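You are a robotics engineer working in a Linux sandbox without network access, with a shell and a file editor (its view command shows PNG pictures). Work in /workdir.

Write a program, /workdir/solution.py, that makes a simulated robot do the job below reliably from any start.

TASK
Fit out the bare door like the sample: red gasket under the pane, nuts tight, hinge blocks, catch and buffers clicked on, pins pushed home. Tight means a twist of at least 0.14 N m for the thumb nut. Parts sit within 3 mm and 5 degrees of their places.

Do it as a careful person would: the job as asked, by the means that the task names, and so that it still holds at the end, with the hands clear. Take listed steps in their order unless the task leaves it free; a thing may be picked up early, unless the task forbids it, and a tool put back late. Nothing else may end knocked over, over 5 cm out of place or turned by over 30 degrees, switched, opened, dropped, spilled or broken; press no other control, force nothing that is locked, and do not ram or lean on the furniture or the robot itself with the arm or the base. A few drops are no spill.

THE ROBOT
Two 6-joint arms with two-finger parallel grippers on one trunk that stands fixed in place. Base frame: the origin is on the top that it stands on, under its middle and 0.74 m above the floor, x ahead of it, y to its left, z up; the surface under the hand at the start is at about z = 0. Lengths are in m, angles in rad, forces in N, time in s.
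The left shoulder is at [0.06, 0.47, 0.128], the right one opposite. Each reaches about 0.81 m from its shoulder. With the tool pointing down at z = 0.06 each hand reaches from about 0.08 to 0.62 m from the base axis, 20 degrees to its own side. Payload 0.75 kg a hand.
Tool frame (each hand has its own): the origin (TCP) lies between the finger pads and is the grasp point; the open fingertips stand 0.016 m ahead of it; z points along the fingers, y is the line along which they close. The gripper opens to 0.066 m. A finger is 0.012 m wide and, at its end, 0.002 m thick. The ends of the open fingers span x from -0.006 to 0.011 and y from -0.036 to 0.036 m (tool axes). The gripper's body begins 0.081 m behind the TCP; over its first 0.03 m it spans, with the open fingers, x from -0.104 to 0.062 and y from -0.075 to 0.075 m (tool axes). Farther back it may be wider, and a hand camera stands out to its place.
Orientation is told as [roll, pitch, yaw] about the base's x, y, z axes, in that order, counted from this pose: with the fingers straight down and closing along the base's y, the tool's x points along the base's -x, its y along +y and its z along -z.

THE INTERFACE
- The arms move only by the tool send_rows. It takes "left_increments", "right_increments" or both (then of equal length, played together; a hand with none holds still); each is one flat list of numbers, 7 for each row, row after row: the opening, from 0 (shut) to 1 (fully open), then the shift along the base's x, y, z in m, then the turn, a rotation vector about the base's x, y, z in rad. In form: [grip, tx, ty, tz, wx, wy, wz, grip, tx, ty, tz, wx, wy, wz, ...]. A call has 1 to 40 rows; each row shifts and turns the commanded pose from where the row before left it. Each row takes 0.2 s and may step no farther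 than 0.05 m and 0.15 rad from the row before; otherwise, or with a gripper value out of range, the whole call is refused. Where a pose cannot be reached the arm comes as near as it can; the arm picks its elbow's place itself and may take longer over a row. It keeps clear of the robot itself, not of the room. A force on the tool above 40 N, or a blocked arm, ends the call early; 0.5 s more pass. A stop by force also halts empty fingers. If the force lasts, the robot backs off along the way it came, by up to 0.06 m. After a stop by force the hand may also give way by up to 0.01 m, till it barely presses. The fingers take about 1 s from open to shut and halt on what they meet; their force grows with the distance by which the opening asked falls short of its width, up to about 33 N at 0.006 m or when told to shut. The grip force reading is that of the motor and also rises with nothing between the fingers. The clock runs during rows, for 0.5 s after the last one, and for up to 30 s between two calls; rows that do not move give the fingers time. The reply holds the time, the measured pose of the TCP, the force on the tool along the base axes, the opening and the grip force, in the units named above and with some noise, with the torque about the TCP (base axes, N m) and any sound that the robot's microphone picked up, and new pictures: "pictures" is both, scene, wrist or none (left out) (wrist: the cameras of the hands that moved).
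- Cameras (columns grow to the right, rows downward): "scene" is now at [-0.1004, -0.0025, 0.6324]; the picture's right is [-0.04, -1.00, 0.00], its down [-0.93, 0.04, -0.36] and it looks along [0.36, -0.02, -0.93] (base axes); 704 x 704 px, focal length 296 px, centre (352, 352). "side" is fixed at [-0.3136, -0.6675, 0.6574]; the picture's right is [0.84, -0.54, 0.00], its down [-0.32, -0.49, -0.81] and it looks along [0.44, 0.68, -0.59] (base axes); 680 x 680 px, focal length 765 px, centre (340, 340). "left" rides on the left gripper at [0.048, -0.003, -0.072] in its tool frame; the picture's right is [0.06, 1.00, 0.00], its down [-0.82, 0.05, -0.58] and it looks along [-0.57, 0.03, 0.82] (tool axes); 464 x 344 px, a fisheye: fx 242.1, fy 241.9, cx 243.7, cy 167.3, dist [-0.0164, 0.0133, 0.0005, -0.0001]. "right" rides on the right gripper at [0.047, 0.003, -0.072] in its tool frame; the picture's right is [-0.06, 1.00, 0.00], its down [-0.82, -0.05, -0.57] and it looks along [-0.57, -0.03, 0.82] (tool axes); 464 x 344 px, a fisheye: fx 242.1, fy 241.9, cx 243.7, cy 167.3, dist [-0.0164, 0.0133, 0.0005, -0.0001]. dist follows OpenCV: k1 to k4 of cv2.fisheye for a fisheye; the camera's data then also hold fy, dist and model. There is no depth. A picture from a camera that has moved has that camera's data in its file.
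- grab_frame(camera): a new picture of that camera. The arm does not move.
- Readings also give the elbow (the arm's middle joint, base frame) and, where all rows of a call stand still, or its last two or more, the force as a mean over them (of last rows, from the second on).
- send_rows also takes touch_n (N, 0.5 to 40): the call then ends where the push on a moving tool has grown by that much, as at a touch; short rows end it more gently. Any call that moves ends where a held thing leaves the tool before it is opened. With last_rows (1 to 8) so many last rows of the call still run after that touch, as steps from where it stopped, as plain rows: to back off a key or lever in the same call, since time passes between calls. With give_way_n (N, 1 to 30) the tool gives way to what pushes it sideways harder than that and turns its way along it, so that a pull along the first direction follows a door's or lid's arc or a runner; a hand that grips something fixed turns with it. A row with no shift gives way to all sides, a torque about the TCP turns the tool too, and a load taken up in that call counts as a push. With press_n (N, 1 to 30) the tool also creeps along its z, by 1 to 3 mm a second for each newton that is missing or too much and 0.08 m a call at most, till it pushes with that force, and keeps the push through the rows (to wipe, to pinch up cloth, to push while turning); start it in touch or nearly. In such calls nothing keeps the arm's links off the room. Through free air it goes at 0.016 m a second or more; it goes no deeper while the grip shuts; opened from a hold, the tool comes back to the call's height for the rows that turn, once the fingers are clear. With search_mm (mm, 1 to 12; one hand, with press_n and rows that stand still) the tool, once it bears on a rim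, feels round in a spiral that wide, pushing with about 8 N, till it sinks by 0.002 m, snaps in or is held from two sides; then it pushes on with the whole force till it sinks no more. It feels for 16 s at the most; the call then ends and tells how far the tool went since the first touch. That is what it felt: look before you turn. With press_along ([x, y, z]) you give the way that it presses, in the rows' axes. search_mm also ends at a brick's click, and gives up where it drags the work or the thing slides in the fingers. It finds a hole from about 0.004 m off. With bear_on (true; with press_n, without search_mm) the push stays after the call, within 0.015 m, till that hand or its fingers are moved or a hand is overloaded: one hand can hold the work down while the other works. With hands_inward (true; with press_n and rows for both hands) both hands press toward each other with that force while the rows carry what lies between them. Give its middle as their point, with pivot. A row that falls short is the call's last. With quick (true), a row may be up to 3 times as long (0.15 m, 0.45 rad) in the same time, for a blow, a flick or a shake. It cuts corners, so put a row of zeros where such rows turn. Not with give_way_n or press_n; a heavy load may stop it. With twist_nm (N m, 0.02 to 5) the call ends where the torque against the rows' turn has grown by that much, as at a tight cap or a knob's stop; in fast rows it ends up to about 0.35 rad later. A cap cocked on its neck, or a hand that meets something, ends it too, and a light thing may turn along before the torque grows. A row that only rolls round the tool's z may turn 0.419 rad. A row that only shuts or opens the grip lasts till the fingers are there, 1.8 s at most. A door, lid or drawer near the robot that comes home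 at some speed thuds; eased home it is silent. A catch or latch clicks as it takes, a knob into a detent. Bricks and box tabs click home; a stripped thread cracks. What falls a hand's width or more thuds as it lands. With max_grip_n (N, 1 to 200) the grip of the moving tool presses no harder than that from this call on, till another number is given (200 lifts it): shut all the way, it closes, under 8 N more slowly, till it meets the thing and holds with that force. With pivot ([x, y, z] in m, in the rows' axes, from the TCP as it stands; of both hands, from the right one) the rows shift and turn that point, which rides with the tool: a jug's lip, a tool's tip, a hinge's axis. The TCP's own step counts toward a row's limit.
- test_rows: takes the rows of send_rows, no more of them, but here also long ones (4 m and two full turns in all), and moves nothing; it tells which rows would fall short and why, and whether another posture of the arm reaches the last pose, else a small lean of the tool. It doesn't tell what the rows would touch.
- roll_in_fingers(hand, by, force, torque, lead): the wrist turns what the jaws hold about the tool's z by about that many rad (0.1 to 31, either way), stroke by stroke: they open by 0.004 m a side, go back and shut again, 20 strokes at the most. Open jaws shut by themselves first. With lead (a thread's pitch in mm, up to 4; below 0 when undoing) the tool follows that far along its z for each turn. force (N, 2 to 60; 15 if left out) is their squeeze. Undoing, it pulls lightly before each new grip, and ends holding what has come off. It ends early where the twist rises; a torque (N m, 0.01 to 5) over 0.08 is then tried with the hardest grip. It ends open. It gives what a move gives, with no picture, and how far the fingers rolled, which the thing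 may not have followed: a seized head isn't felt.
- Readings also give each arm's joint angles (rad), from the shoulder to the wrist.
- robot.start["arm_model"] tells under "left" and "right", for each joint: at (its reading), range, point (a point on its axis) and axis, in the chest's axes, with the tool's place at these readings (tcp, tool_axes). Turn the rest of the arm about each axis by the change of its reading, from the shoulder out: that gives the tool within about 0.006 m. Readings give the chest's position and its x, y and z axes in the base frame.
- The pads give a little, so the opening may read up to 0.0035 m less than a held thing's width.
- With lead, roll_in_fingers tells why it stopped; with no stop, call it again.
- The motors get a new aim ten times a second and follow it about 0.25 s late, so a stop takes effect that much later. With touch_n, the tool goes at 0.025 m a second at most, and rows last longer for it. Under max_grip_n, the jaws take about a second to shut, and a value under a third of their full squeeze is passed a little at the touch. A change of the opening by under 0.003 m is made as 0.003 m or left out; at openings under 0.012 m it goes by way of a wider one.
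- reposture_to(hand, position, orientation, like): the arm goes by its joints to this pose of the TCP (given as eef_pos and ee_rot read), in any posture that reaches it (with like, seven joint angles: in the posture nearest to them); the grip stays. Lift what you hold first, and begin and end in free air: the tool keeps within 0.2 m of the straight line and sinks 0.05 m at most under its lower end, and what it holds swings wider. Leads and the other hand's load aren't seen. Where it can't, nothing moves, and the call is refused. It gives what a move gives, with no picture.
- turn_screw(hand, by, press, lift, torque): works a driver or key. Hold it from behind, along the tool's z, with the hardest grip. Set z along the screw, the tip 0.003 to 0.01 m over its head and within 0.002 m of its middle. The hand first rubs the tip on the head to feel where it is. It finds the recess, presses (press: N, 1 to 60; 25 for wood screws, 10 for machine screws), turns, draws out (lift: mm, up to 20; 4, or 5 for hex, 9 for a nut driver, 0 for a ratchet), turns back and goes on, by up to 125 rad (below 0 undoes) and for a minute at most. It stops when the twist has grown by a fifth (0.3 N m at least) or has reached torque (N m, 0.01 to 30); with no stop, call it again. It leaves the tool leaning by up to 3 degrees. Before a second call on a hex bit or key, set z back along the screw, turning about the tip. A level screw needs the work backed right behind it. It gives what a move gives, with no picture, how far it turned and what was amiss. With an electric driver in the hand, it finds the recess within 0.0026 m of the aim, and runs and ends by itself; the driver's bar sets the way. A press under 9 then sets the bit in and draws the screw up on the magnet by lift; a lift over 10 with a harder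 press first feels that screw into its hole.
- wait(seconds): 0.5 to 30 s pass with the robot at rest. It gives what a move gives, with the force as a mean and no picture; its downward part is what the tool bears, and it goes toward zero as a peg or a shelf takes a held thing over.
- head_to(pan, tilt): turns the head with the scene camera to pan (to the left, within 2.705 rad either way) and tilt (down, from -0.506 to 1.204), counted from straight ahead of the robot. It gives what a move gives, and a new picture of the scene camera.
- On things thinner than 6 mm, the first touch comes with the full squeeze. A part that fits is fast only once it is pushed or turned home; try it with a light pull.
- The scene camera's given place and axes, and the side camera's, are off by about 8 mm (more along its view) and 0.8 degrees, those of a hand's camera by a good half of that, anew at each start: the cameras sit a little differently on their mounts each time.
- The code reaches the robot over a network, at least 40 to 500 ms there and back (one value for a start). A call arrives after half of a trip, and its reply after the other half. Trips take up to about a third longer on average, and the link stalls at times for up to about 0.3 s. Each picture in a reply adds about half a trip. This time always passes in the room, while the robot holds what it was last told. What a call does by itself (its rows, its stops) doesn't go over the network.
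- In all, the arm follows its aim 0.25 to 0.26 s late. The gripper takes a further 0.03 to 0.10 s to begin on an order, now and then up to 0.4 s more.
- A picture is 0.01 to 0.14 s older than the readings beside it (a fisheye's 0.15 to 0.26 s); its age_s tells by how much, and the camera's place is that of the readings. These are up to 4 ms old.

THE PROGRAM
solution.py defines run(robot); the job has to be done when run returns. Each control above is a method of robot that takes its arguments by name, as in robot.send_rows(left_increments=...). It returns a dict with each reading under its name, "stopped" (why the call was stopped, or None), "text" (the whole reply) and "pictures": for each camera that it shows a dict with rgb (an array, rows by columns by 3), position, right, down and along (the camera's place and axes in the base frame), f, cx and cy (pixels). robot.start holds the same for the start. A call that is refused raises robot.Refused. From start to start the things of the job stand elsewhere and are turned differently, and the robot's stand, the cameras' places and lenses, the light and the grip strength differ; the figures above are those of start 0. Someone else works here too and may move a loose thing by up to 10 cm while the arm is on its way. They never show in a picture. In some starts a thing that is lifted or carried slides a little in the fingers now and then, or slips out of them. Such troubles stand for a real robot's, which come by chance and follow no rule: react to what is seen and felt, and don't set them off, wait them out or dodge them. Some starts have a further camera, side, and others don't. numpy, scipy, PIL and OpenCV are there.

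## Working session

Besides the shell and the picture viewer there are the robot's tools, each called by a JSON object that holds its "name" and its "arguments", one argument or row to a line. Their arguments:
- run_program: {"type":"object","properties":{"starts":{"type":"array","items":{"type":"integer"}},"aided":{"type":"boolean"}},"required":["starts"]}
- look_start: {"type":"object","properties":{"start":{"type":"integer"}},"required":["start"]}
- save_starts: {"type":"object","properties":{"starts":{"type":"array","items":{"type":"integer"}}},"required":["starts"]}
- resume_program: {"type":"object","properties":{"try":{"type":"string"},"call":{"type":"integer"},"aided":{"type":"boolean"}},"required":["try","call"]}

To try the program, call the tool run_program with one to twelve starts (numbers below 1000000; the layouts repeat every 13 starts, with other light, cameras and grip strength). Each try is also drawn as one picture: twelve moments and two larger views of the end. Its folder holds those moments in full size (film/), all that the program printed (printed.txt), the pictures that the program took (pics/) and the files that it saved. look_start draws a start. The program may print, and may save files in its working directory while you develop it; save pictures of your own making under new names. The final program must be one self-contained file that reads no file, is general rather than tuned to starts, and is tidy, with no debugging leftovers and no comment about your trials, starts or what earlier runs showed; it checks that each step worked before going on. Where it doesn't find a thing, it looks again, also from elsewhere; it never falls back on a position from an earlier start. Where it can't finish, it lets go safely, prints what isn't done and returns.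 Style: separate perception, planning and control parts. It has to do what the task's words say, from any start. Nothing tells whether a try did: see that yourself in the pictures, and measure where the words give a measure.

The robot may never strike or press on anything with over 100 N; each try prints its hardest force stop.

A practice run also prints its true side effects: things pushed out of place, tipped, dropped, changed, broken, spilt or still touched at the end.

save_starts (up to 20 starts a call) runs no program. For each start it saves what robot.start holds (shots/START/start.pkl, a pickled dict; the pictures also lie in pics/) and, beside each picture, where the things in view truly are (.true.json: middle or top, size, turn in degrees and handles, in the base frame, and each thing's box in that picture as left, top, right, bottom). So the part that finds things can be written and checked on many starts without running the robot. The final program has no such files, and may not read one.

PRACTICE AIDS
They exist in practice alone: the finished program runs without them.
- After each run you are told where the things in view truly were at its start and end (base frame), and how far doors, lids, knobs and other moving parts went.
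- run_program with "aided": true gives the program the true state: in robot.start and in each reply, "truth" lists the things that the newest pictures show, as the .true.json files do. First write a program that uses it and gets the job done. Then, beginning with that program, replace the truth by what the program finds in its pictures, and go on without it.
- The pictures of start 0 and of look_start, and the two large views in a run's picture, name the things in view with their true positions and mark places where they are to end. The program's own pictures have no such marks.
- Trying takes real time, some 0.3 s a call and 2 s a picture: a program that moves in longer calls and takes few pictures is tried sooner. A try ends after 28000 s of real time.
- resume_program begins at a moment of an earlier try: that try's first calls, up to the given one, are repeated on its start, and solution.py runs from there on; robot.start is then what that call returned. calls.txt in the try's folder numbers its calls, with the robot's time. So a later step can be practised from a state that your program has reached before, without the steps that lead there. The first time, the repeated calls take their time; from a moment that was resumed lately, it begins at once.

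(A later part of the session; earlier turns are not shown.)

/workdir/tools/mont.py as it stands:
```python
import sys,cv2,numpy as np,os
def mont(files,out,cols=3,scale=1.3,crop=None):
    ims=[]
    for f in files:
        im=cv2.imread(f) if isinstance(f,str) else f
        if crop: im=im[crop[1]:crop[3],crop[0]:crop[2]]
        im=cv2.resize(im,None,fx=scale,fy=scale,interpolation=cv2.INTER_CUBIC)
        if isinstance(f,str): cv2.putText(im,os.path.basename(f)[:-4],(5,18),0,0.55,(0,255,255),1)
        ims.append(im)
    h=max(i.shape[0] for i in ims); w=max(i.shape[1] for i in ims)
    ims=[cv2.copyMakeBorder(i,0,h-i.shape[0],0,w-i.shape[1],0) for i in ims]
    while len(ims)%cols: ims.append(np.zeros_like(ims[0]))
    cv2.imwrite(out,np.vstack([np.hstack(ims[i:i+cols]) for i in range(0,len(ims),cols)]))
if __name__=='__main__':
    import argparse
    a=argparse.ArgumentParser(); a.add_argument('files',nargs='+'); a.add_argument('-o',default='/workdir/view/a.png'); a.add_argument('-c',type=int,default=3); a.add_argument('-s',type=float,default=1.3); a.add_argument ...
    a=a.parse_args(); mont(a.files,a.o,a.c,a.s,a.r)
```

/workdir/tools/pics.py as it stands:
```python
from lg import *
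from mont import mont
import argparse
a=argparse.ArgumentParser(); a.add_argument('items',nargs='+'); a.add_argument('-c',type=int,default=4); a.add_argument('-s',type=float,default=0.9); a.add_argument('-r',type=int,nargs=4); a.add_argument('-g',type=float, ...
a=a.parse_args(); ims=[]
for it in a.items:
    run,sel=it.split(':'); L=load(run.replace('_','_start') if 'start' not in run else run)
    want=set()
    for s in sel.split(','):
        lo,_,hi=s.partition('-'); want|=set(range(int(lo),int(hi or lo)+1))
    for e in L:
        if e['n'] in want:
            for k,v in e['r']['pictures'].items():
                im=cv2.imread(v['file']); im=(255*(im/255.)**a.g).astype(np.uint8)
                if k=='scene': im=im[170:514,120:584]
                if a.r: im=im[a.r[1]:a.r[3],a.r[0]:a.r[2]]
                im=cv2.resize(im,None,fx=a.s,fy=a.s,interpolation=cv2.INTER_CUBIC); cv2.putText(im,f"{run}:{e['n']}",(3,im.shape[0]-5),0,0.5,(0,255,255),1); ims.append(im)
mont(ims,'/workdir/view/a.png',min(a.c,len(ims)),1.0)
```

{"name": "run_program", "arguments": {
  "starts": [148,149,150,151,152,153,154,155,156,157,158,159]
}}

```text
start 148: the program ran to its end; ended at 1510 s after 909 calls; force stops 0; side effects: none; picture: runs/036_start148/film.png
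truly, at the start (base frame, m): bare housing door middle [0.158, -0.026, 0.016], turned -102.0 degrees; window gasket middle [0.163, 0.233, 0.018], turned -89.0 degrees; laser window pane middle [0.247, 0.234, 0.019], turned -89.0 degrees; glazing bar middle [-0.01, 0.268, 0.004], turned -103.0 degrees; glazing bar middle [0.066, 0.194, 0.004], turned -116.0 degrees; hinge pin middle [0.239, -0.252, 0.02], turned 99.0 degrees; hinge pin middle [0.279, -0.259, 0.02], turned 87.0 degrees; thumb nut middle [0.027, -0.113, 0.007], turned -99.0 degrees; thumb nut middle [0.01, -0.215, 0.007], turned -74.0 degrees; thumb nut middle [0.046, -0.283, 0.007], turned -98.0 degrees; thumb nut middle [0.044, -0.34, 0.007], turned -54.0 degrees; hinge block middle [0.137, -0.194, 0.016], turned -62.0 degrees; hinge block middle [0.185, -0.303, 0.016], turned -100.0 degrees; magnetic catch middle [0.149, -0.367, 0.009], turned -80.0 degrees; rubber buffer middle [0.052, -0.194, 0.009], turned -73.0 degrees; rubber buffer middle [0.039, -0.149, 0.009], turned -84.0 degrees
truly, at the end (base frame, m): bare housing door middle [0.151, -0.031, 0.016], turned -104.0 degrees; window gasket middle [0.151, -0.031, 0.004], turned -104.0 degrees; laser window pane middle [0.151, -0.031, 0.009], turned -104.0 degrees; glazing bar middle [0.121, -0.023, 0.016], turned -104.0 degrees; glazing bar middle [0.181, -0.039, 0.016], turned -104.0 degrees; hinge pin middle [0.225, 0.053, 0.026], turned -14.0 degrees; hinge pin middle [0.178, -0.139, 0.026], turned -13.0 degrees; thumb nut middle [0.19, -0.003, 0.027], turned 105.0 degrees; thumb nut middle [0.112, -0.058, 0.027], turned 112.0 degrees; thumb nut middle [0.173, -0.073, 0.027], turned 17.0 degrees; thumb nut middle [0.13, 0.012,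 0.027], turned 81.0 degrees; hinge block middle [0.178, -0.138, 0.018], turned -104.0 degrees; hinge block middle [0.225, 0.052, 0.018], turned -104.0 degrees; magnetic catch middle [0.096, -0.017, 0.011], turned -104.0 degrees; rubber buffer middle [0.176, 0.07, 0.011], turned 15.0 degrees; rubber buffer middle [0.076, -0.119, 0.011], turned -157.0 degrees
The door is fitted out.

start 149: the program ran to its end; ended at 1893 s after 1161 calls; force stops 0; side effects: none; picture: runs/036_start149/film.png
truly, at the start (base frame, m): bare housing door middle [0.199, 0.06, 0.016], turned -112.0 degrees; window gasket middle [0.289, 0.321, 0.018], turned -97.0 degrees; laser window pane middle [0.373, 0.311, 0.019], turned -97.0 degrees; glazing bar middle [0.007, 0.197, 0.004], turned -94.0 degrees; glazing bar middle [0.154, 0.271, 0.004], turned -101.0 degrees; hinge pin middle [0.349, -0.174, 0.02], turned 87.0 degrees; hinge pin middle [0.387, -0.191, 0.02], turned 75.0 degrees; thumb nut middle [-0.018, -0.175, 0.007], turned -96.0 degrees; thumb nut middle [0.052, -0.199, 0.007], turned -105.0 degrees; thumb nut middle [0.043, -0.257, 0.007], turned -116.0 degrees; thumb nut middle [-0.003, -0.351, 0.007], turned -76.0 degrees; hinge block middle [0.27, -0.173, 0.016], turned -120.0 degrees; hinge block middle [0.149, -0.12, 0.016], turned -125.0 degrees; magnetic catch middle [0.144, -0.255, 0.009], turned -76.0 degrees; rubber buffer middle [0.161, -0.181, 0.009], turned -102.0 degrees; rubber buffer middle [0.207, -0.184, 0.009], turned -120.0 degrees
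truly, at the end (base frame, m): bare housing door middle [0.194, 0.064, 0.016], turned -109.0 degrees; window gasket middle [0.194, 0.064, 0.004], turned -109.0 degrees; laser window pane middle [0.195, 0.064, 0.009], turned -109.0 degrees; glazing bar middle [0.165, 0.074, 0.016], turned -110.0 degrees; glazing bar middle [0.224, 0.054, 0.016], turned -109.0 degrees; hinge pin middle [0.276, 0.14, 0.026], turned -20.0 degrees; hinge pin middle [0.211, -0.046, 0.026], turned 161.0 degrees; thumb nut middle [0.235, 0.088, 0.027], turned 147.0 degrees; thumb nut middle [0.153, 0.041, 0.027], turned -86.0 degrees; thumb nut middle [0.212, 0.02, 0.027], turned -6.0 degrees; thumb nut middle [0.177, 0.108, 0.027], turned -130.0 degrees; hinge block middle [0.276, 0.139, 0.018], turned 70.0 degrees; hinge block middle [0.211, -0.045, 0.018], turned -109.0 degrees; magnetic catch middle [0.14, 0.083, 0.011], turned -109.0 degrees; rubber buffer middle [0.229, 0.162, 0.011], turned -7.0 degrees; rubber buffer middle [0.16, -0.034, 0.011], turned -20.0 degrees
The thumb nut at (-36, -31) mm on the door: the thumb nut is not where it was seen.
The door is fitted out.

start 150: the program ran to its end; ended at 1491 s after 796 calls; force stops 0; side effects: none; picture: runs/036_start150/film.png
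truly, at the start (base frame, m): bare housing door middle [0.217, 0.053, 0.016], turned -79.0 degrees; window gasket middle [0.211, 0.304, 0.018], turned -79.0 degrees; laser window pane middle [0.293, 0.32, 0.019], turned -79.0 degrees; glazing bar middle [0.005, 0.224, 0.004], turned -88.0 degrees; glazing bar middle [0.046, 0.191, 0.004], turned -92.0 degrees; hinge pin middle [0.284, -0.216, 0.02], turned 107.0 degrees; hinge pin middle [0.325, -0.218, 0.02], turned 95.0 degrees; thumb nut middle [0.02, -0.096, 0.007], turned -90.0 degrees; thumb nut middle [0.061, -0.215, 0.007], turned -86.0 degrees; thumb nut middle [-0.017, -0.194, 0.007], turned -90.0 degrees; thumb nut middle [0.057, -0.268, 0.007], turned -93.0 degrees; hinge block middle [0.171, -0.15, 0.016], turned -99.0 degrees; hinge block middle [0.134, -0.157, 0.016], turned -99.0 degrees; magnetic catch middle [0.203, -0.335, 0.009], turned -111.0 degrees; rubber buffer middle [0.058, -0.15, 0.009], turned -94.0 degrees; rubber buffer middle [0.139, -0.246, 0.009], turned -118.0 degrees
truly, at the end (base frame, m): bare housing door middle [0.209, 0.047, 0.016], turned -80.0 degrees; window gasket middle [0.21, 0.047, 0.004], turned -80.0 degrees; laser window pane middle [0.209, 0.047, 0.009], turned -80.0 degrees; glazing bar middle [0.24, 0.053, 0.016], turned -80.0 degrees; glazing bar middle [0.179, 0.043, 0.016], turned -80.0 degrees; hinge pin middle [0.244, 0.154, 0.026], turned -170.0 degrees; hinge pin middle [0.277, -0.041, 0.026], turned 10.0 degrees; thumb nut middle [0.234, 0.088, 0.027], turned -138.0 degrees; thumb nut middle [0.185, 0.007, 0.027], turned 118.0 degrees; thumb nut middle [0.246, 0.017, 0.027], turned -26.0 degrees; thumb nut middle [0.173, 0.078, 0.027], turned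 27.0 degrees; hinge block middle [0.244, 0.153, 0.018], turned -80.0 degrees; hinge block middle [0.277, -0.04, 0.018], turned -80.0 degrees; magnetic catch middle [0.153, 0.038, 0.011], turned -80.0 degrees; rubber buffer middle [0.227, -0.055, 0.011], turned 173.0 degrees; rubber buffer middle [0.192, 0.15, 0.011], turned 160.0 degrees
The door is fitted out.

start 151: the program ran to its end; ended at 1733 s after 1097 calls; force stops 0; side effects: none; picture: runs/036_start151/film.png
truly, at the start (base frame, m): bare housing door middle [0.201, 0.033, 0.016], turned -122.0 degrees; window gasket middle [0.194, 0.303, 0.018], turned -108.0 degrees; laser window pane middle [0.273, 0.277, 0.019], turned -108.0 degrees; glazing bar middle [0.01, 0.211, 0.004], turned -107.0 degrees; glazing bar middle [0.077, 0.305, 0.004], turned -102.0 degrees; hinge pin middle [0.258, -0.259, 0.02], turned 86.0 degrees; hinge pin middle [0.296, -0.276, 0.02], turned 74.0 degrees; thumb nut middle [0.022, -0.103, 0.007], turned -103.0 degrees; thumb nut middle [0.119, -0.151, 0.007], turned -70.0 degrees; thumb nut middle [0.033, -0.255, 0.007], turned -81.0 degrees; thumb nut middle [0.016, -0.294, 0.007], turned -91.0 degrees; hinge block middle [0.153, -0.22, 0.016], turned -57.0 degrees; hinge block middle [0.171, -0.275, 0.016], turned -67.0 degrees; magnetic catch middle [0.183, -0.348, 0.009], turned -64.0 degrees; rubber buffer middle [0.192, -0.171, 0.009], turned -74.0 degrees; rubber buffer middle [-0.017, -0.18, 0.009], turned -113.0 degrees
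truly, at the end (base frame, m): bare housing door middle [0.197, 0.023, 0.016], turned -120.0 degrees; window gasket middle [0.197, 0.024, 0.004], turned -120.0 degrees; laser window pane middle [0.198, 0.023, 0.009], turned -120.0 degrees; glazing bar middle [0.225, 0.008, 0.016], turned -120.0 degrees; glazing bar middle [0.171, 0.038, 0.016], turned -120.0 degrees; hinge pin middle [0.292, 0.082, 0.026], turned -30.0 degrees; hinge pin middle [0.192, -0.088, 0.026], turned -30.0 degrees; thumb nut middle [0.189, 0.07, 0.027], turned -140.0 degrees; thumb nut middle [0.206, -0.023, 0.027], turned 41.0 degrees; thumb nut middle [0.152, 0.008, 0.027], turned -106.0 degrees; thumb nut middle [0.242, 0.039, 0.027], turned 54.0 degrees; hinge block middle [0.292, 0.082, 0.018], turned 60.0 degrees; hinge block middle [0.193, -0.088, 0.018], turned -120.0 degrees; magnetic catch middle [0.148, 0.052, 0.011], turned 60.0 degrees; rubber buffer middle [0.25, 0.113, 0.011], turned 47.0 degrees; rubber buffer middle [0.145, -0.067, 0.011], turned -49.0 degrees
The door is fitted out.

start 152: the program ran to its end; ended at 1547 s after 880 calls; force stops 0; side effects: none; picture: runs/036_start152/film.png
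truly, at the start (base frame, m): bare housing door middle [0.194, 0.028, 0.016], turned -82.0 degrees; window gasket middle [0.218, 0.357, 0.018], turned -97.0 degrees; laser window pane middle [0.302, 0.347, 0.019], turned -97.0 degrees; glazing bar middle [-0.017, 0.337, 0.004], turned -96.0 degrees; glazing bar middle [0.068, 0.259, 0.004], turned -60.0 degrees; hinge pin middle [0.277, -0.197, 0.02], turned 89.0 degrees; hinge pin middle [0.315, -0.211, 0.02], turned 77.0 degrees; thumb nut middle [0.043, -0.085, 0.007], turned -72.0 degrees; thumb nut middle [0.029, -0.158, 0.007], turned -73.0 degrees; thumb nut middle [0.008, -0.213, 0.007], turned -117.0 degrees; thumb nut middle [0.032, -0.255, 0.007], turned -84.0 degrees; hinge block middle [0.147, -0.147, 0.016], turned -105.0 degrees; hinge block middle [0.173, -0.195, 0.016], turned -98.0 degrees; magnetic catch middle [0.263, -0.339, 0.009], turned -59.0 degrees; rubber buffer middle [-0.005, -0.091, 0.009], turned -122.0 degrees; rubber buffer middle [0.091, -0.156, 0.009], turned -101.0 degrees
truly, at the end (base frame, m): bare housing door middle [0.182, 0.014, 0.016], turned -84.0 degrees; window gasket middle [0.182, 0.014, 0.004], turned -84.0 degrees; laser window pane middle [0.182, 0.014, 0.009], turned -84.0 degrees; glazing bar middle [0.213, 0.017, 0.016], turned 95.0 degrees; glazing bar middle [0.151, 0.011, 0.016], turned 95.0 degrees; hinge pin middle [0.224, 0.118, 0.026], turned 6.0 degrees; hinge pin middle [0.243, -0.079, 0.026], turned -174.0 degrees; thumb nut middle [0.147, 0.047, 0.027], turned -175.0 degrees; thumb nut middle [0.216, -0.019, 0.027], turned 23.0 degrees; thumb nut middle [0.209, 0.053, 0.027], turned 47.0 degrees; thumb nut middle [0.154, -0.025, 0.027], turned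 103.0 degrees; hinge block middle [0.243, -0.078, 0.018], turned -84.0 degrees; hinge block middle [0.224, 0.117, 0.018], turned -84.0 degrees; magnetic catch middle [0.125, 0.009, 0.011], turned -85.0 degrees; rubber buffer middle [0.12, 0.113, 0.011], turned -169.0 degrees; rubber buffer middle [0.192, -0.089, 0.011], turned 170.0 degrees
The glazing bar at (0, -31) mm on the door: the left hand was stopped: stopped in row 6 (left hand): the held thing left the tool; the commanded pose is now the measured one.
The glazing bar at (0, -31) mm on the door: the glazing bar has left the hand.
The door is fitted out.

start 153: the program ran to its end; ended at 1520 s after 842 calls; force stops 0; side effects: none; picture: runs/036_start153/film.png
truly, at the start (base frame, m): bare housing door middle [0.184, 0.044, 0.016], turned -115.0 degrees; window gasket middle [0.205, 0.355, 0.018], turned -83.0 degrees; laser window pane middle [0.288, 0.366, 0.019], turned -83.0 degrees; glazing bar middle [-0.008, 0.319, 0.004], turned -92.0 degrees; glazing bar middle [0.083, 0.285, 0.004], turned -50.0 degrees; hinge pin middle [0.246, -0.182, 0.02], turned 123.0 degrees; hinge pin middle [0.286, -0.173, 0.02], turned 111.0 degrees; thumb nut middle [0.038, -0.145, 0.007], turned -95.0 degrees; thumb nut middle [0.006, -0.191, 0.007], turned -92.0 degrees; thumb nut middle [0.055, -0.247, 0.007], turned -55.0 degrees; thumb nut middle [0.029, -0.291, 0.007], turned -106.0 degrees; hinge block middle [0.177, -0.163, 0.016], turned -85.0 degrees; hinge block middle [0.163, -0.227, 0.016], turned -112.0 degrees; magnetic catch middle [0.275, -0.313, 0.009], turned -65.0 degrees; rubber buffer middle [-0.004, -0.121, 0.009], turned -57.0 degrees; rubber buffer middle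 [0.116, -0.158, 0.009], turned -114.0 degrees
truly, at the end (base frame, m): bare housing door middle [0.179, 0.035, 0.016], turned -115.0 degrees; window gasket middle [0.179, 0.035, 0.004], turned -115.0 degrees; laser window pane middle [0.179, 0.035, 0.009], turned -114.0 degrees; glazing bar middle [0.151, 0.047, 0.016], turned -115.0 degrees; glazing bar middle [0.207, 0.021, 0.016], turned -115.0 degrees; hinge pin middle [0.185, -0.076, 0.026], turned -24.0 degrees; hinge pin middle [0.268, 0.103, 0.026], turned -25.0 degrees; thumb nut middle [0.223, 0.055, 0.027], turned 113.0 degrees; thumb nut middle [0.136, 0.015, 0.027], turned 140.0 degrees; thumb nut middle [0.166, 0.081, 0.027], turned 141.0 degrees; thumb nut middle [0.193, -0.011, 0.027], turned -5.0 degrees; hinge block middle [0.186, -0.076, 0.018], turned -114.0 degrees; hinge block middle [0.267, 0.102, 0.018], turned 65.0 degrees; magnetic catch middle [0.128, 0.059, 0.011], turned 65.0 degrees; rubber buffer middle [0.223, 0.13, 0.011], turned 13.0 degrees; rubber buffer middle [0.136, -0.06, 0.011], turned 168.0 degrees
The door is fitted out.

start 154: the program ran to its end; ended at 1694 s after 918 calls; force stops 0; side effects: none; picture: runs/036_start154/film.png
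truly, at the start (base frame, m): bare housing door middle [0.166, 0.041, 0.016], turned -73.0 degrees; window gasket middle [0.195, 0.307, 0.018], turned -61.0 degrees; laser window pane middle [0.269, 0.348, 0.019], turned -61.0 degrees; glazing bar middle [-0.008, 0.219, 0.004], turned -86.0 degrees; glazing bar middle [0.051, 0.32, 0.004], turned -106.0 degrees; hinge pin middle [0.247, -0.197, 0.02], turned 106.0 degrees; hinge pin middle [0.288, -0.2, 0.02], turned 94.0 degrees; thumb nut middle [-0.016, -0.152, 0.007], turned -109.0 degrees; thumb nut middle [0.049, -0.13, 0.007], turned -111.0 degrees; thumb nut middle [0.027, -0.219, 0.007], turned -93.0 degrees; thumb nut middle [-0.012, -0.25, 0.007], turned -73.0 degrees; hinge block middle [0.132, -0.176, 0.016], turned -104.0 degrees; hinge block middle [0.185, -0.136, 0.016], turned -116.0 degrees; magnetic catch middle [0.036, -0.313, 0.009], turned -65.0 degrees; rubber buffer middle [0.177, -0.2, 0.009], turned -124.0 degrees; rubber buffer middle [0.078, -0.186, 0.009], turned -74.0 degrees
truly, at the end (base frame, m): bare housing door middle [0.159, 0.031, 0.016], turned -77.0 degrees; window gasket middle [0.159, 0.031, 0.004], turned -77.0 degrees; laser window pane middle [0.159, 0.031, 0.009], turned -77.0 degrees; glazing bar middle [0.129, 0.024, 0.016], turned -77.0 degrees; glazing bar middle [0.19, 0.038, 0.016], turned -77.0 degrees; hinge pin middle [0.232, -0.054, 0.026], turned 13.0 degrees; hinge pin middle [0.188, 0.139, 0.026], turned 13.0 degrees; thumb nut middle [0.198, 0.003, 0.027], turned -28.0 degrees; thumb nut middle [0.121, 0.059, 0.027], turned -98.0 degrees; thumb nut middle [0.137, -0.011, 0.027], turned 91.0 degrees; thumb nut middle [0.181, 0.073, 0.027], turned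 -130.0 degrees; hinge block middle [0.232, -0.053, 0.018], turned -76.0 degrees; hinge block middle [0.188, 0.138, 0.018], turned -77.0 degrees; magnetic catch middle [0.104, 0.018, 0.011], turned 103.0 degrees; rubber buffer middle [0.085, 0.121, 0.011], turned 175.0 degrees; rubber buffer middle [0.183, -0.07, 0.011], turned -62.0 degrees
The door is fitted out.

start 155: the program ran to its end; ended at 2180 s after 1215 calls; force stops 0; side effects: none; picture: runs/036_start155/film.png
truly, at the start (base frame, m): bare housing door middle [0.198, 0.048, 0.016], turned -94.0 degrees; window gasket middle [0.261, 0.327, 0.018], turned -67.0 degrees; laser window pane middle [0.339, 0.36, 0.019], turned -67.0 degrees; glazing bar middle [0.127, 0.271, 0.004], turned -88.0 degrees; glazing bar middle [0.057, 0.183, 0.004], turned -72.0 degrees; hinge pin middle [0.234, -0.193, 0.02], turned 134.0 degrees; hinge pin middle [0.272, -0.176, 0.02], turned 122.0 degrees; thumb nut middle [0.081, -0.096, 0.007], turned -68.0 degrees; thumb nut middle [0.026, -0.106, 0.007], turned -104.0 degrees; thumb nut middle [0.036, -0.185, 0.007], turned -86.0 degrees; thumb nut middle [0.049, -0.336, 0.007], turned -88.0 degrees; hinge block middle [0.152, -0.194, 0.016], turned -103.0 degrees; hinge block middle [0.151, -0.24, 0.016], turned -102.0 degrees; magnetic catch middle [0.132, -0.361, 0.009], turned -71.0 degrees; rubber buffer middle [0.062, -0.058, 0.009], turned -107.0 degrees; rubber buffer middle [-0.006, -0.155, 0.009], turned -62.0 degrees
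truly, at the end (base frame, m): bare housing door middle [0.181, 0.044, 0.016], turned -91.0 degrees; window gasket middle [0.181, 0.045, 0.004], turned -90.0 degrees; laser window pane middle [0.181, 0.044, 0.009], turned -91.0 degrees; glazing bar middle [0.212, 0.044, 0.016], turned -91.0 degrees; glazing bar middle [0.15, 0.045, 0.016], turned -91.0 degrees; hinge pin middle [0.234, 0.143, 0.026], turned 179.0 degrees; hinge pin middle [0.232, -0.055, 0.026], turned 180.0 degrees; thumb nut middle [0.212, 0.008, 0.027], turned 35.0 degrees; thumb nut middle [0.15, 0.009, 0.027], turned -39.0 degrees; thumb nut middle [0.212, 0.08, 0.027], turned -42.0 degrees; thumb nut middle [0.15, 0.081, 0.027], turned 42.0 degrees; hinge block middle [0.234, 0.142, 0.018], turned -91.0 degrees; hinge block middle [0.232, -0.054, 0.018], turned -90.0 degrees; magnetic catch middle [0.124, 0.045, 0.011], turned 90.0 degrees; rubber buffer middle [0.13, 0.149, 0.011], turned -43.0 degrees; rubber buffer middle [0.128, -0.059, 0.011], turned -167.0 degrees
The door is fitted out.

start 156: the program ran to its end; ended at 1717 s after 1106 calls; force stops 0; side effects: none; picture: runs/036_start156/film.png
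truly, at the start (base frame, m): bare housing door middle [0.207, -0.029, 0.016], turned -96.0 degrees; window gasket middle [0.308, 0.232, 0.018], turned -62.0 degrees; laser window pane middle [0.382, 0.272, 0.019], turned -62.0 degrees; glazing bar middle [0.019, 0.29, 0.004], turned -99.0 degrees; glazing bar middle [0.138, 0.234, 0.004], turned -97.0 degrees; hinge pin middle [0.297, -0.264, 0.02], turned 106.0 degrees; hinge pin middle [0.339, -0.267, 0.02], turned 94.0 degrees; thumb nut middle [-0.011, -0.111, 0.007], turned -58.0 degrees; thumb nut middle [0.054, -0.254, 0.007], turned -83.0 degrees; thumb nut middle [0.057, -0.203, 0.007], turned -127.0 degrees; thumb nut middle [-0.004, -0.26, 0.007], turned -123.0 degrees; hinge block middle [0.061, -0.106, 0.016], turned -89.0 degrees; hinge block middle [0.161, -0.287, 0.016], turned -116.0 degrees; magnetic catch middle [0.141, -0.368, 0.009], turned -59.0 degrees; rubber buffer middle [0.126, -0.227, 0.009], turned -89.0 degrees; rubber buffer middle [0.102, -0.271, 0.009], turned -64.0 degrees
truly, at the end (base frame, m): bare housing door middle [0.188, -0.055, 0.016], turned -93.0 degrees; window gasket middle [0.188, -0.055, 0.004], turned -92.0 degrees; laser window pane middle [0.188, -0.055, 0.009], turned -93.0 degrees; glazing bar middle [0.157, -0.054, 0.016], turned -93.0 degrees; glazing bar middle [0.219, -0.056, 0.016], turned -93.0 degrees; hinge pin middle [0.244, 0.042, 0.026], turned -3.0 degrees; hinge pin middle [0.235, -0.156, 0.026], turned -3.0 degrees; thumb nut middle [0.158, -0.017, 0.027], turned 110.0 degrees; thumb nut middle [0.155, -0.089, 0.027], turned -78.0 degrees; thumb nut middle [0.22, -0.02, 0.027], turned -138.0 degrees; thumb nut middle [0.217, -0.092, 0.027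], turned -34.0 degrees; hinge block middle [0.244, 0.041, 0.018], turned -93.0 degrees; hinge block middle [0.235, -0.155, 0.018], turned -93.0 degrees; magnetic catch middle [0.131, -0.052, 0.011], turned 88.0 degrees; rubber buffer middle [0.192, 0.049, 0.011], turned -105.0 degrees; rubber buffer middle [0.183, -0.159, 0.011], turned -159.0 degrees
The thumb nut at (36, -31) mm on the door: the right hand was stopped: stopped in row 3 (right hand): the held thing left the tool; the commanded pose is now the measured one.
The buffer at (-104, 0) mm on the door: the buffer is not where it was seen.
The door is fitted out.

start 157: the program ran to its end; ended at 2099 s after 1089 calls; force stops 0; side effects: none; picture: runs/036_start157/film.png
truly, at the start (base frame, m): bare housing door middle [0.194, 0.075, 0.016], turned -111.0 degrees; window gasket middle [0.233, 0.345, 0.018], turned -91.0 degrees; laser window pane middle [0.317, 0.343, 0.019], turned -91.0 degrees; glazing bar middle [0.01, 0.279, 0.004], turned -107.0 degrees; glazing bar middle [0.124, 0.332, 0.004], turned -63.0 degrees; hinge pin middle [0.248, -0.2, 0.02], turned 70.0 degrees; hinge pin middle [0.28, -0.226, 0.02], turned 58.0 degrees; thumb nut middle [0.047, -0.167, 0.007], turned -96.0 degrees; thumb nut middle [0.049, -0.08, 0.007], turned -113.0 degrees; thumb nut middle [0.041, -0.209, 0.007], turned -115.0 degrees; thumb nut middle [0.028, -0.311, 0.007], turned -110.0 degrees; hinge block middle [0.236, -0.096, 0.016], turned -83.0 degrees; hinge block middle [0.153, -0.207, 0.016], turned -87.0 degrees; magnetic catch middle [0.149, -0.34, 0.009], turned -97.0 degrees; rubber buffer middle [0.105, -0.095, 0.009], turned -55.0 degrees; rubber buffer middle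 [0.091, -0.222, 0.009], turned -83.0 degrees
truly, at the end (base frame, m): bare housing door middle [0.183, 0.057, 0.016], turned -111.0 degrees; window gasket middle [0.183, 0.057, 0.004], turned -111.0 degrees; laser window pane middle [0.183, 0.057, 0.009], turned -111.0 degrees; glazing bar middle [0.212, 0.046, 0.016], turned -111.0 degrees; glazing bar middle [0.154, 0.068, 0.016], turned -111.0 degrees; hinge pin middle [0.267, 0.131, 0.026], turned 158.0 degrees; hinge pin middle [0.196, -0.054, 0.026], turned 159.0 degrees; thumb nut middle [0.225, 0.08, 0.027], turned 121.0 degrees; thumb nut middle [0.167, 0.102, 0.027], turned -15.0 degrees; thumb nut middle [0.141, 0.034, 0.027], turned 169.0 degrees; thumb nut middle [0.199, 0.012, 0.027], turned -143.0 degrees; hinge block middle [0.197, -0.053, 0.018], turned -111.0 degrees; hinge block middle [0.266, 0.13, 0.018], turned 69.0 degrees; magnetic catch middle [0.13, 0.077, 0.011], turned -111.0 degrees; rubber buffer middle [0.22, 0.154, 0.011], turned -4.0 degrees; rubber buffer middle [0.171, 0.173, 0.011], turned -8.0 degrees
The glazing bar at (0, -31) mm on the door: it does not go down.
The glazing bar at (0, -31) mm on the door: it does not go down.
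The thumb nut at (36, -31) mm on the door: it runs off its stud.
The door is fitted out.

start 158: the program ran to its end; ended at 1586 s after 1078 calls; force stops 0; side effects: none; picture: runs/036_start158/film.png
truly, at the start (base frame, m): bare housing door middle [0.177, 0.019, 0.016], turned -71.0 degrees; window gasket middle [0.174, 0.273, 0.018], turned -97.0 degrees; laser window pane middle [0.257, 0.262, 0.019], turned -97.0 degrees; glazing bar middle [0.005, 0.163, 0.004], turned -100.0 degrees; glazing bar middle [0.092, 0.256, 0.004], turned -95.0 degrees; hinge pin middle [0.291, -0.256, 0.02], turned 118.0 degrees; hinge pin middle [0.332, -0.25, 0.02], turned 106.0 degrees; thumb nut middle [0.03, -0.164, 0.007], turned -88.0 degrees; thumb nut middle [0.003, -0.247, 0.007], turned -105.0 degrees; thumb nut middle [0.06, -0.219, 0.007], turned -75.0 degrees; thumb nut middle [-0.013, -0.293, 0.007], turned -64.0 degrees; hinge block middle [0.202, -0.168, 0.016], turned -113.0 degrees; hinge block middle [0.216, -0.302, 0.016], turned -86.0 degrees; magnetic catch middle [0.169, -0.273, 0.009], turned -75.0 degrees; rubber buffer middle [0.018, -0.079, 0.009], turned -99.0 degrees; rubber buffer middle [0.122, -0.178, 0.009], turned -109.0 degrees
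truly, at the end (base frame, m): bare housing door middle [0.169, 0.004, 0.016], turned -72.0 degrees; window gasket middle [0.168, 0.004, 0.004], turned -72.0 degrees; laser window pane middle [0.169, 0.004, 0.009], turned -72.0 degrees; glazing bar middle [0.199, 0.013, 0.016], turned -72.0 degrees; glazing bar middle [0.139, -0.006, 0.016], turned 108.0 degrees; hinge pin middle [0.249, -0.074, 0.026], turned 17.0 degrees; hinge pin middle [0.188, 0.114, 0.026], turned 18.0 degrees; thumb nut middle [0.128, 0.028, 0.027], turned -112.0 degrees; thumb nut middle [0.151, -0.04, 0.027], turned -139.0 degrees; thumb nut middle [0.187, 0.048, 0.027], turned -79.0 degrees; thumb nut middle [0.21, -0.021, 0.027], turned 18.0 degrees; hinge block middle [0.249, -0.073, 0.018], turned -73.0 degrees; hinge block middle [0.188, 0.113, 0.018], turned 108.0 degrees; magnetic catch middle [0.115, -0.014, 0.011], turned 108.0 degrees; rubber buffer middle [0.137, 0.103, 0.011], turned -109.0 degrees; rubber buffer middle [0.152, -0.111, 0.011], turned -31.0 degrees
The door is fitted out.

start 159: the program ran to its end; ended at 2617 s after 1434 calls; force stops 0; side effects: none; picture: runs/036_start159/film.png
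truly, at the start (base frame, m): bare housing door middle [0.185, 0.094, 0.016], turned -100.0 degrees; window gasket middle [0.264, 0.327, 0.018], turned -85.0 degrees; laser window pane middle [0.347, 0.334, 0.019], turned -85.0 degrees; glazing bar middle [0.012, 0.209, 0.004], turned -78.0 degrees; glazing bar middle [0.094, 0.311, 0.004], turned -113.0 degrees; hinge pin middle [0.355, -0.178, 0.02], turned 89.0 degrees; hinge pin middle [0.394, -0.192, 0.02], turned 77.0 degrees; thumb nut middle [-0.01, -0.096, 0.007], turned -108.0 degrees; thumb nut middle [0.047, -0.098, 0.007], turned -75.0 degrees; thumb nut middle [0.028, -0.145, 0.007], turned -57.0 degrees; thumb nut middle [0.059, -0.224, 0.007], turned -106.0 degrees; hinge block middle [0.261, -0.12, 0.016], turned -86.0 degrees; hinge block middle [0.102, -0.114, 0.016], turned -78.0 degrees; magnetic catch middle [0.153, -0.221, 0.009], turned -93.0 degrees; rubber buffer middle [0.139, -0.09, 0.009], turned -57.0 degrees; rubber buffer middle [0.082, -0.181, 0.009], turned -92.0 degrees
truly, at the end (base frame, m): bare housing door middle [0.176, 0.095, 0.016], turned -104.0 degrees; window gasket middle [0.176, 0.095, 0.004], turned -104.0 degrees; laser window pane middle [0.176, 0.094, 0.009], turned -104.0 degrees; glazing bar middle [0.146, 0.102, 0.016], turned -104.0 degrees; glazing bar middle [0.206, 0.087, 0.016], turned -104.0 degrees; hinge pin middle [0.154, 0.066, 0.017], turned -12.0 degrees; hinge pin middle [0.25, 0.178, 0.026], turned 165.0 degrees; thumb nut middle [0.137, 0.067, 0.027], turned -158.0 degrees; thumb nut middle [0.214, 0.122, 0.027], turned 18.0 degrees; thumb nut middle [0.154, 0.137, 0.027], turned 73.0 degrees; thumb nut middle [0.197, 0.052, 0.027], turned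 4.0 degrees; hinge block middle [0.202, -0.013, 0.018], turned -104.0 degrees; hinge block middle [0.25, 0.177, 0.018], turned 75.0 degrees; magnetic catch middle [0.12, 0.108, 0.011], turned -104.0 degrees; rubber buffer middle [0.15, 0.208, 0.011], turned 4.0 degrees; rubber buffer middle [0.201, 0.196, 0.011], turned 119.0 degrees
The glazing bar at (0, 31) mm on the door: the left hand was stopped: stopped in row 6 (left hand): the held thing left the tool; the commanded pose is now the measured one.
The glazing bar at (0, 31) mm on the door: the glazing bar has left the hand.
The hinge pin at (-80, 52) mm on the door: the hinge pin is not where it was seen.
The hinge pin at (80, 52) mm on the door: the hinge pin is not where it was seen.
The hinge pin at (80, 52) mm on the door: the hinge pin is not where it was seen.
The hinge pin at (80, 52) mm on the door: no loose hinge pin is to be found.
The hinge pin at (80, 52) mm on the door: no loose hinge pin is to be found.
The hinge pin at (80, 52) mm on the door: no loose hinge pin is to be found.
The hinge pin at (80, 52) mm on the door: no loose hinge pin is to be found.
The hinge pin at (80, 52) mm on the door: no loose hinge pin is to be found.
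The hinge pin at (80, 52) mm on the door: no loose hinge pin is to be found.
The hinge pin at (80, 52) mm on the door: no loose hinge pin is to be found.
The hinge pin at (80, 52) mm on the door: no loose hinge pin is to be found.
The hinge pin at (80, 52) mm on the door: no loose hinge pin is to be found.
The hinge pin at (80, 52) mm on the door: no loose hinge pin is to be found.
The hinge pin at (80, 52) mm on the door: no loose hinge pin is to be found.
The hinge pin at (80, 52) mm on the door: no loose hinge pin is to be found.
Stopped: the hinge pin at (80, 52) mm on the door could not be fitted.
Not done: hinge pin at (80, 52) mm on the door
```

```bash
cd /workdir; sed -n '/TAKE right hinge pin/,$p' runs/036_start159/notes.txt | grep -v "dip\|shove\|pin at" | cut -c1-200 | head -120; for s in $(seq 148 159); do echo "== $s $(grep -c DRAW runs/036_start$s/notes.txt)"; grep "SEATED turns\|LIFT" runs/036_start$s/notes.txt | sed 's/.*SEATED turns//; s/.*LIFT/LIFT/' | tr '\n' ';'; echo; done
```

```text
[979 1781s] TAKE right hinge pin [ 371.1 -180.7   14.0]
[981 1785s]   locate hinge pin wood sur 2 share 0.95 0/1 12/15 1/1 13/13 1/1 15/15 1/1 4/8 1/1 51/51 50/50 3/3 11/11 [-1.7  0.3  0.0  0.0  0.0 29.5]
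[983 1785s]   grasp turn 0 lean 0.3 at 0 0 crowd 0.00 1
[984 1791s]   locate hinge pin wood sur 1 share 0.90 16/16 2/2 1/5 0/2 16/16 2/2 10/10 2/2 46/50 1/1 6/13 1/1 49/49 [ 0.4  0.4  0.0  0.0  0.0  4.2]
[986 1795s]     descend 0.7 F [-3.4 -4.1  0.9]
[987 1796s]   pinch w 4.5
[987 1796s]   gripped w 4.5 miss [-0.0 -2.3 -1.1 -6.0  4.5 -1.7] F [-3.2 -2.7  3.2]
[989 1798s]   held | sur 0 share 0.97 [ 0.1  0.0 -0.1  0.2  4.2 -4.6] | sur 1 share 0.98 [ -0.3  -0.0   1.2   0.3 115.1   2.1] w 4.5
[994 1806s]   door ok sur 3 share 1.00 12/12 64/64 67/67 [ 0.0  1.5 -0.1  1.2 -0.3  4.8]
[994 1806s]   held | sur 1 share 0.73 [-0.3 -0.0  0.0  0.1 -0.5  1.2] | sur 0 share 0.73 [-0.5 -0.0  1.3  0.3 -3.3  0.5] w 4.5
[995 1808s]   door ok sur 0 share 1.00 14/14 56/56 58/58 [-0.2 -0.0  0.1 -0.1 -0.1 -0.9]
[995 1808s]   held | sur 1 share 0.71 [-0.3  0.0  0.0  0.0 -0.4  0.3] | sur 0 share 0.71 [-0.9 -0.0  1.5  0.2 25.8  0.4] w 4.5
[996 1810s]   lower [-0.1 -0.5 19.8] F [-0.1  0.2  1.9]
[997 1811s]   lower [-0.2  0.3 12.7] F [ 0.2  0.5  2.3]
[998 1812s]   lower [ 0.2  1.2  4.8] F [ 0.0  1.0  2.0]
[999 1814s]   lower [ 0.8  0.4  0.2] F [-0.1  1.0  2.7]
[1000 1815s]   lower [ 0.7  0.2  0.1] F [-1.9 -4.8  3.6]
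[1005 1825s] TAKE left hinge pin [ 168.3   50.9   12.0]
[1007 1831s]   locate hinge pin green NONE [ 0.0  0.0 -0.0  0.0  0.0  0.0]
[1009 1833s] TROUBLE the hinge pin is not where it was seen 
[1011 1839s] TAKE right hinge pin [ 371.1 -180.9   14.0]
[1013 1845s]   locate hinge pin wood NONE [ 0.0  0.0  0.0  0.0  0.0  0.0]
[1017 1850s]   locate hinge pin wood sur 0 share 0.98 15/15 3/3 12/13 0/1 14/15 3/3 3/3 49/49 51/51 5/5 8/8 1/1 [-0.1  0.5 -0.0  0.0  0.0 11.4]
[1018 1850s]   grasp turn 180 lean 0.3 at 0 0 crowd 0.01 1
[1019 1855s]   locate hinge pin wood sur 2 share 0.95 15/15 13/15 13/17 6/8 0/1 51/51 51/51 3/3 8/8 3/3 [ 0.6 -0.1 -0.0  0.0  0.0 -0.8]
[1021 1858s]     descend -1.1 F [ 0.1  0.2  1.4]
[1022 1859s]   pinch w 4.5
[1022 1859s]   gripped w 4.5 miss [  0.9  -1.0   1.3  -4.0 -11.4   9.2] F [ 1.5  1.0  3.5]
[1024 1862s]   held | sur 3 share 0.95 [-0.5  0.3  1.4  0.2 21.7  6.3] | sur 3 share 1.06 [ -1.5   0.6   7.1   0.1 102.9 -11.6] w 4.5
[1024 1862s]   SLID
[1030 1876s]   door ok sur 1 share 1.00 12/12 65/65 67/67 [ 0.3  0.3  0.2  0.4 -0.1  1.7]
[1030 1876s]   held | sur 0 share 0.47 [ 0.1 -0.0 -0.0  0.1 -1.1  1.0] | sur 1 share 0.46 [  0.6  -0.1  -1.3   0.4 -75.5   1.1] w 4.5
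[1031 1878s]   door ok sur 1 share 1.00 14/14 51/51 58/58 [-0.2 -0.2  0.0 -0.0  0.9  1.1]
[1031 1878s]   held | sur 2 share 0.33 [ 0.2 -0.3  0.1  1.4 -0.4  1.5] | sur 2 share 0.33 [  0.1  -0.3   2.5   1.7 -95.8   2.3] w 4.7
[1032 1880s]   lower [-0.0 -0.2 18.9] F [ 0.5  0.8  2.1]
[1033 1881s]   lower [-0.8  1.4 13.6] F [ 1.6 -1.3  3.1]
[1034 1883s]   lower [-3.1  0.7 13.6] F [ 0.4 -1.4  7.5]
[1035 1884s]   lower [-2.9  1.0 10.9] F [ 2.1  2.7  9.5]
[1036 1885s]   lower [-3.0  1.0  9.9] F [ 0.8 -4.2 12.6]
[1037 1887s]   lower [-3.4  0.7  9.7] F [ 2.4 -0.4 20.8]
[1044 1905s] TAKE left hinge pin [ 175.5   75.4   12.0]
[1046 1911s]   locate hinge pin green sur 2 share 0.84 17/17 2/2 2/2 2/2 17/17 3/3 8/8 3/3 40/47 0/2 0/12 0/2 44/47 [ 2.2 -5.0  0.0 -0.0 -0.0  5.0]
[1048 1911s]   grasp turn 0 lean 0.0 at 0 0 crowd 0.22 1
[1049 1914s]   locate hinge pin green sur 0 share 0.84 17/17 3/3 1/1 3/3 17/17 4/4 6/6 4/4 40/47 0/2 0/12 0/2 43/47 [-0.2  0.5 -0.0  0.0 -0.0  3.9]
[1052 1918s]     descend 2.8 F [-3.4  2.9 16.6]
[1053 1919s]   pinch w 4.5
[1053 1919s]   gripped w 4.5 miss [ 4.9  0.9 -0.2 -0.5  7.9 10.4] F [-2.7  2.8 14.1]
[1055 1922s]   held | sur 1 share 0.94 [  0.7   0.2   0.1  -0.1  -1.3 -15.0] | sur 1 share 0.96 [  2.4   0.2   1.8  -0.0 -70.9 -13.7] w 4.5
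[1060 1930s]   door ok sur 1 share 0.92 3/14 67/67 61/61 [-0.1  0.3 -0.1  0.4  1.6  2.1]
[1060 1930s]   held | NONE  | NONE  w 4.5
[1061 1932s]   door ok sur 0 share 0.86 6/18 55/56 26/27 [ 0.0  0.2  0.0 -0.0 -0.5  0.7]
[1061 1932s]   held | NONE  | NONE  w 4.5
[1063 1941s]   door ok sur 2 share 0.84 25/25 11/39 120/124 12/13 [-0.0  0.7  0.1 -1.0 -1.6  3.1]
[1065 1946s]   helper miss [ -2.4  -6.7  -0.8 -36.3  14.7   1.6] F [-3.3 -8.9 20.7] joints [ 1.4  0.3  2.0 -1.1  0.4 -0.2]
[1066 1947s]   door ok sur 1 share 0.88 8/18 52/54 25/25 [ 0.0 -0.2  0.0 -0.1 -0.5  0.1]
[1066 1947s]   held | NONE  | NONE  w 4.5
[1077 1968s]   door ok sur 1 share 0.93 8/18 61/61 67/69 27/27 [ 1.3  0.4 -0.3  0.3  0.6 -4.4]
[1077 1968s]   held | NONE  | NONE  w 4.7
[1077 1968s]   pin short [-19.5  -0.0  -0.5] True
[1082 1975s]   behind [-1.6 -0.9  0.2 -4.6  6.7 -0.6] F [ 0.3 -0.1  1.6]
[1088 1989s]   lifted F [ 1.1  5.4 -3.1]
[1091 2000s]   door ok sur 1 share 0.92 3/14 50/51 41/41 53/53 [ 1.2  1.6 -0.1  0.5  0.4 -8.8]
[1093 2004s]   door ok sur 0 share 0.99 22/22 35/38 112/112 76/76 [-0.1 -0.2 -0.2 -0.0 -1.0 -0.5]
[1093 2004s]   SEATED shortfall 0.5
[1094 2013s] TAKE right hinge pin [ 371.1 -180.9   14.0]
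[1096 2018s]   locate hinge pin wood NONE [ 0.0  0.0  0.0  0.0  0.0  0.0]
[1100 2022s] TROUBLE the hinge pin is not where it was seen 
[1102 2027s] TAKE right hinge pin [ 372.4 -181.8   14.0]
[1104 2033s]   locate hinge pin wood NONE [ 0.0  0.0  0.0  0.0  0.0  0.0]
[1108 2038s] TROUBLE the hinge pin is not where it was seen 
[1135 2088s] TROUBLE no loose hinge pin is to be found 
[1162 2136s] TROUBLE no loose hinge pin is to be found 
[1189 2184s] TROUBLE no loose hinge pin is to be found 
[1216 2232s] TROUBLE no loose hinge pin is to be found 
[1243 2279s] TROUBLE no loose hinge pin is to be found 
[1270 2327s] TROUBLE no loose hinge pin is to be found 
[1297 2375s] TROUBLE no loose hinge pin is to be found 
[1324 2423s] TROUBLE no loose hinge pin is to be found 
[1351 2470s] TROUBLE no loose hinge pin is to be found 
[1378 2518s] TROUBLE no loose hinge pin is to be found 
[1405 2566s] TROUBLE no loose hinge pin is to be found 
[1432 2614s] TROUBLE no loose hinge pin is to be found 
[1434 2616s] END
== 148 0
 6.08 twists [ 210.0]; 6.23 twists [ 180.0  206.7]; 6.42 twists [ 205.0]; 6.08 twists [ 226.7];
== 149 0
 6.36 twists [ 193.3  196.7  183.3]; 6.34 twists [ 186.7  180.0  203.3]; 6.03 twists [ 206.7]; 6.31 twists [ 116.7  170.0  206.7];
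== 150 0
 6.12 twists [ 233.3]; 6.16 twists [ 206.7]; 6.22 twists [ 203.3]; 6.08 twists [ 203.3];
== 151 0
LIFT 3; 6.35 twists [ 151.7  168.3  165.0]; 6.32 twists [ 193.3  166.7  190.0]; 6.19 twists [ 193.3  203.3]; 6.32 twists [ 173.3  196.7  176.7];
== 152 0
 6.10 twists [ 200.0]; 6.04 twists [ 213.3]; 6.02 twists [ 206.7]; 6.07 twists [ 206.7];
== 153 0
 6.18 twists [ 216.7]; 6.11 twists [ 220.0]; 6.09 twists [ 216.7]; 6.20 twists [ 190.0  230.0];
== 154 0
 6.05 twists [ 210.0]; 6.20 twists [ 186.7  230.0]; 6.28 twists [ 200.0  193.3  203.3]; 6.11 twists [ 220.0];
== 155 0
 6.33 twists [ 200.0  200.0  176.7]; 6.02 twists [ 206.7]; 6.33 twists [ 180.0  183.3  186.7]; 6.38 twists [ 180.0  176.7  226.7];
== 156 0
 6.44 twists [ 156.7  136.7  160.0  186.7]; 6.53 twists [ 100.0  156.7  173.3]; 6.40 twists [ 163.3  170.0  183.3]; 6.37 twists [ 150.0  163.3  170.0];
== 157 0
LIFT 3; 6.12 twists [ 218.3];LIFT 3; 6.04 twists [ 220.0]; 6.09 twists [ 200.0]; 6.28 twists [ 186.7  210.0];
== 158 0
 6.35 twists [ 196.7  193.3  196.7]; 6.21 twists [ 190.0  213.3]; 6.28 twists [ 173.3  196.7  210.0]; 6.06 twists [ 216.7];
== 159 0
 6.32 twists [ 190.0  140.0  190.0]; 6.11 twists [ 203.3]; 6.31 twists [ 133.3  153.3  203.3]; 6.04 twists [ 216.7];
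```

```bash
cd /workdir; ./py tools/pics.py 036_159:995,1007,1009,1031,1046,1049,1055,1104-1112,1120-1126 -s 0.85 -c 4
```

```text
(no output)
```

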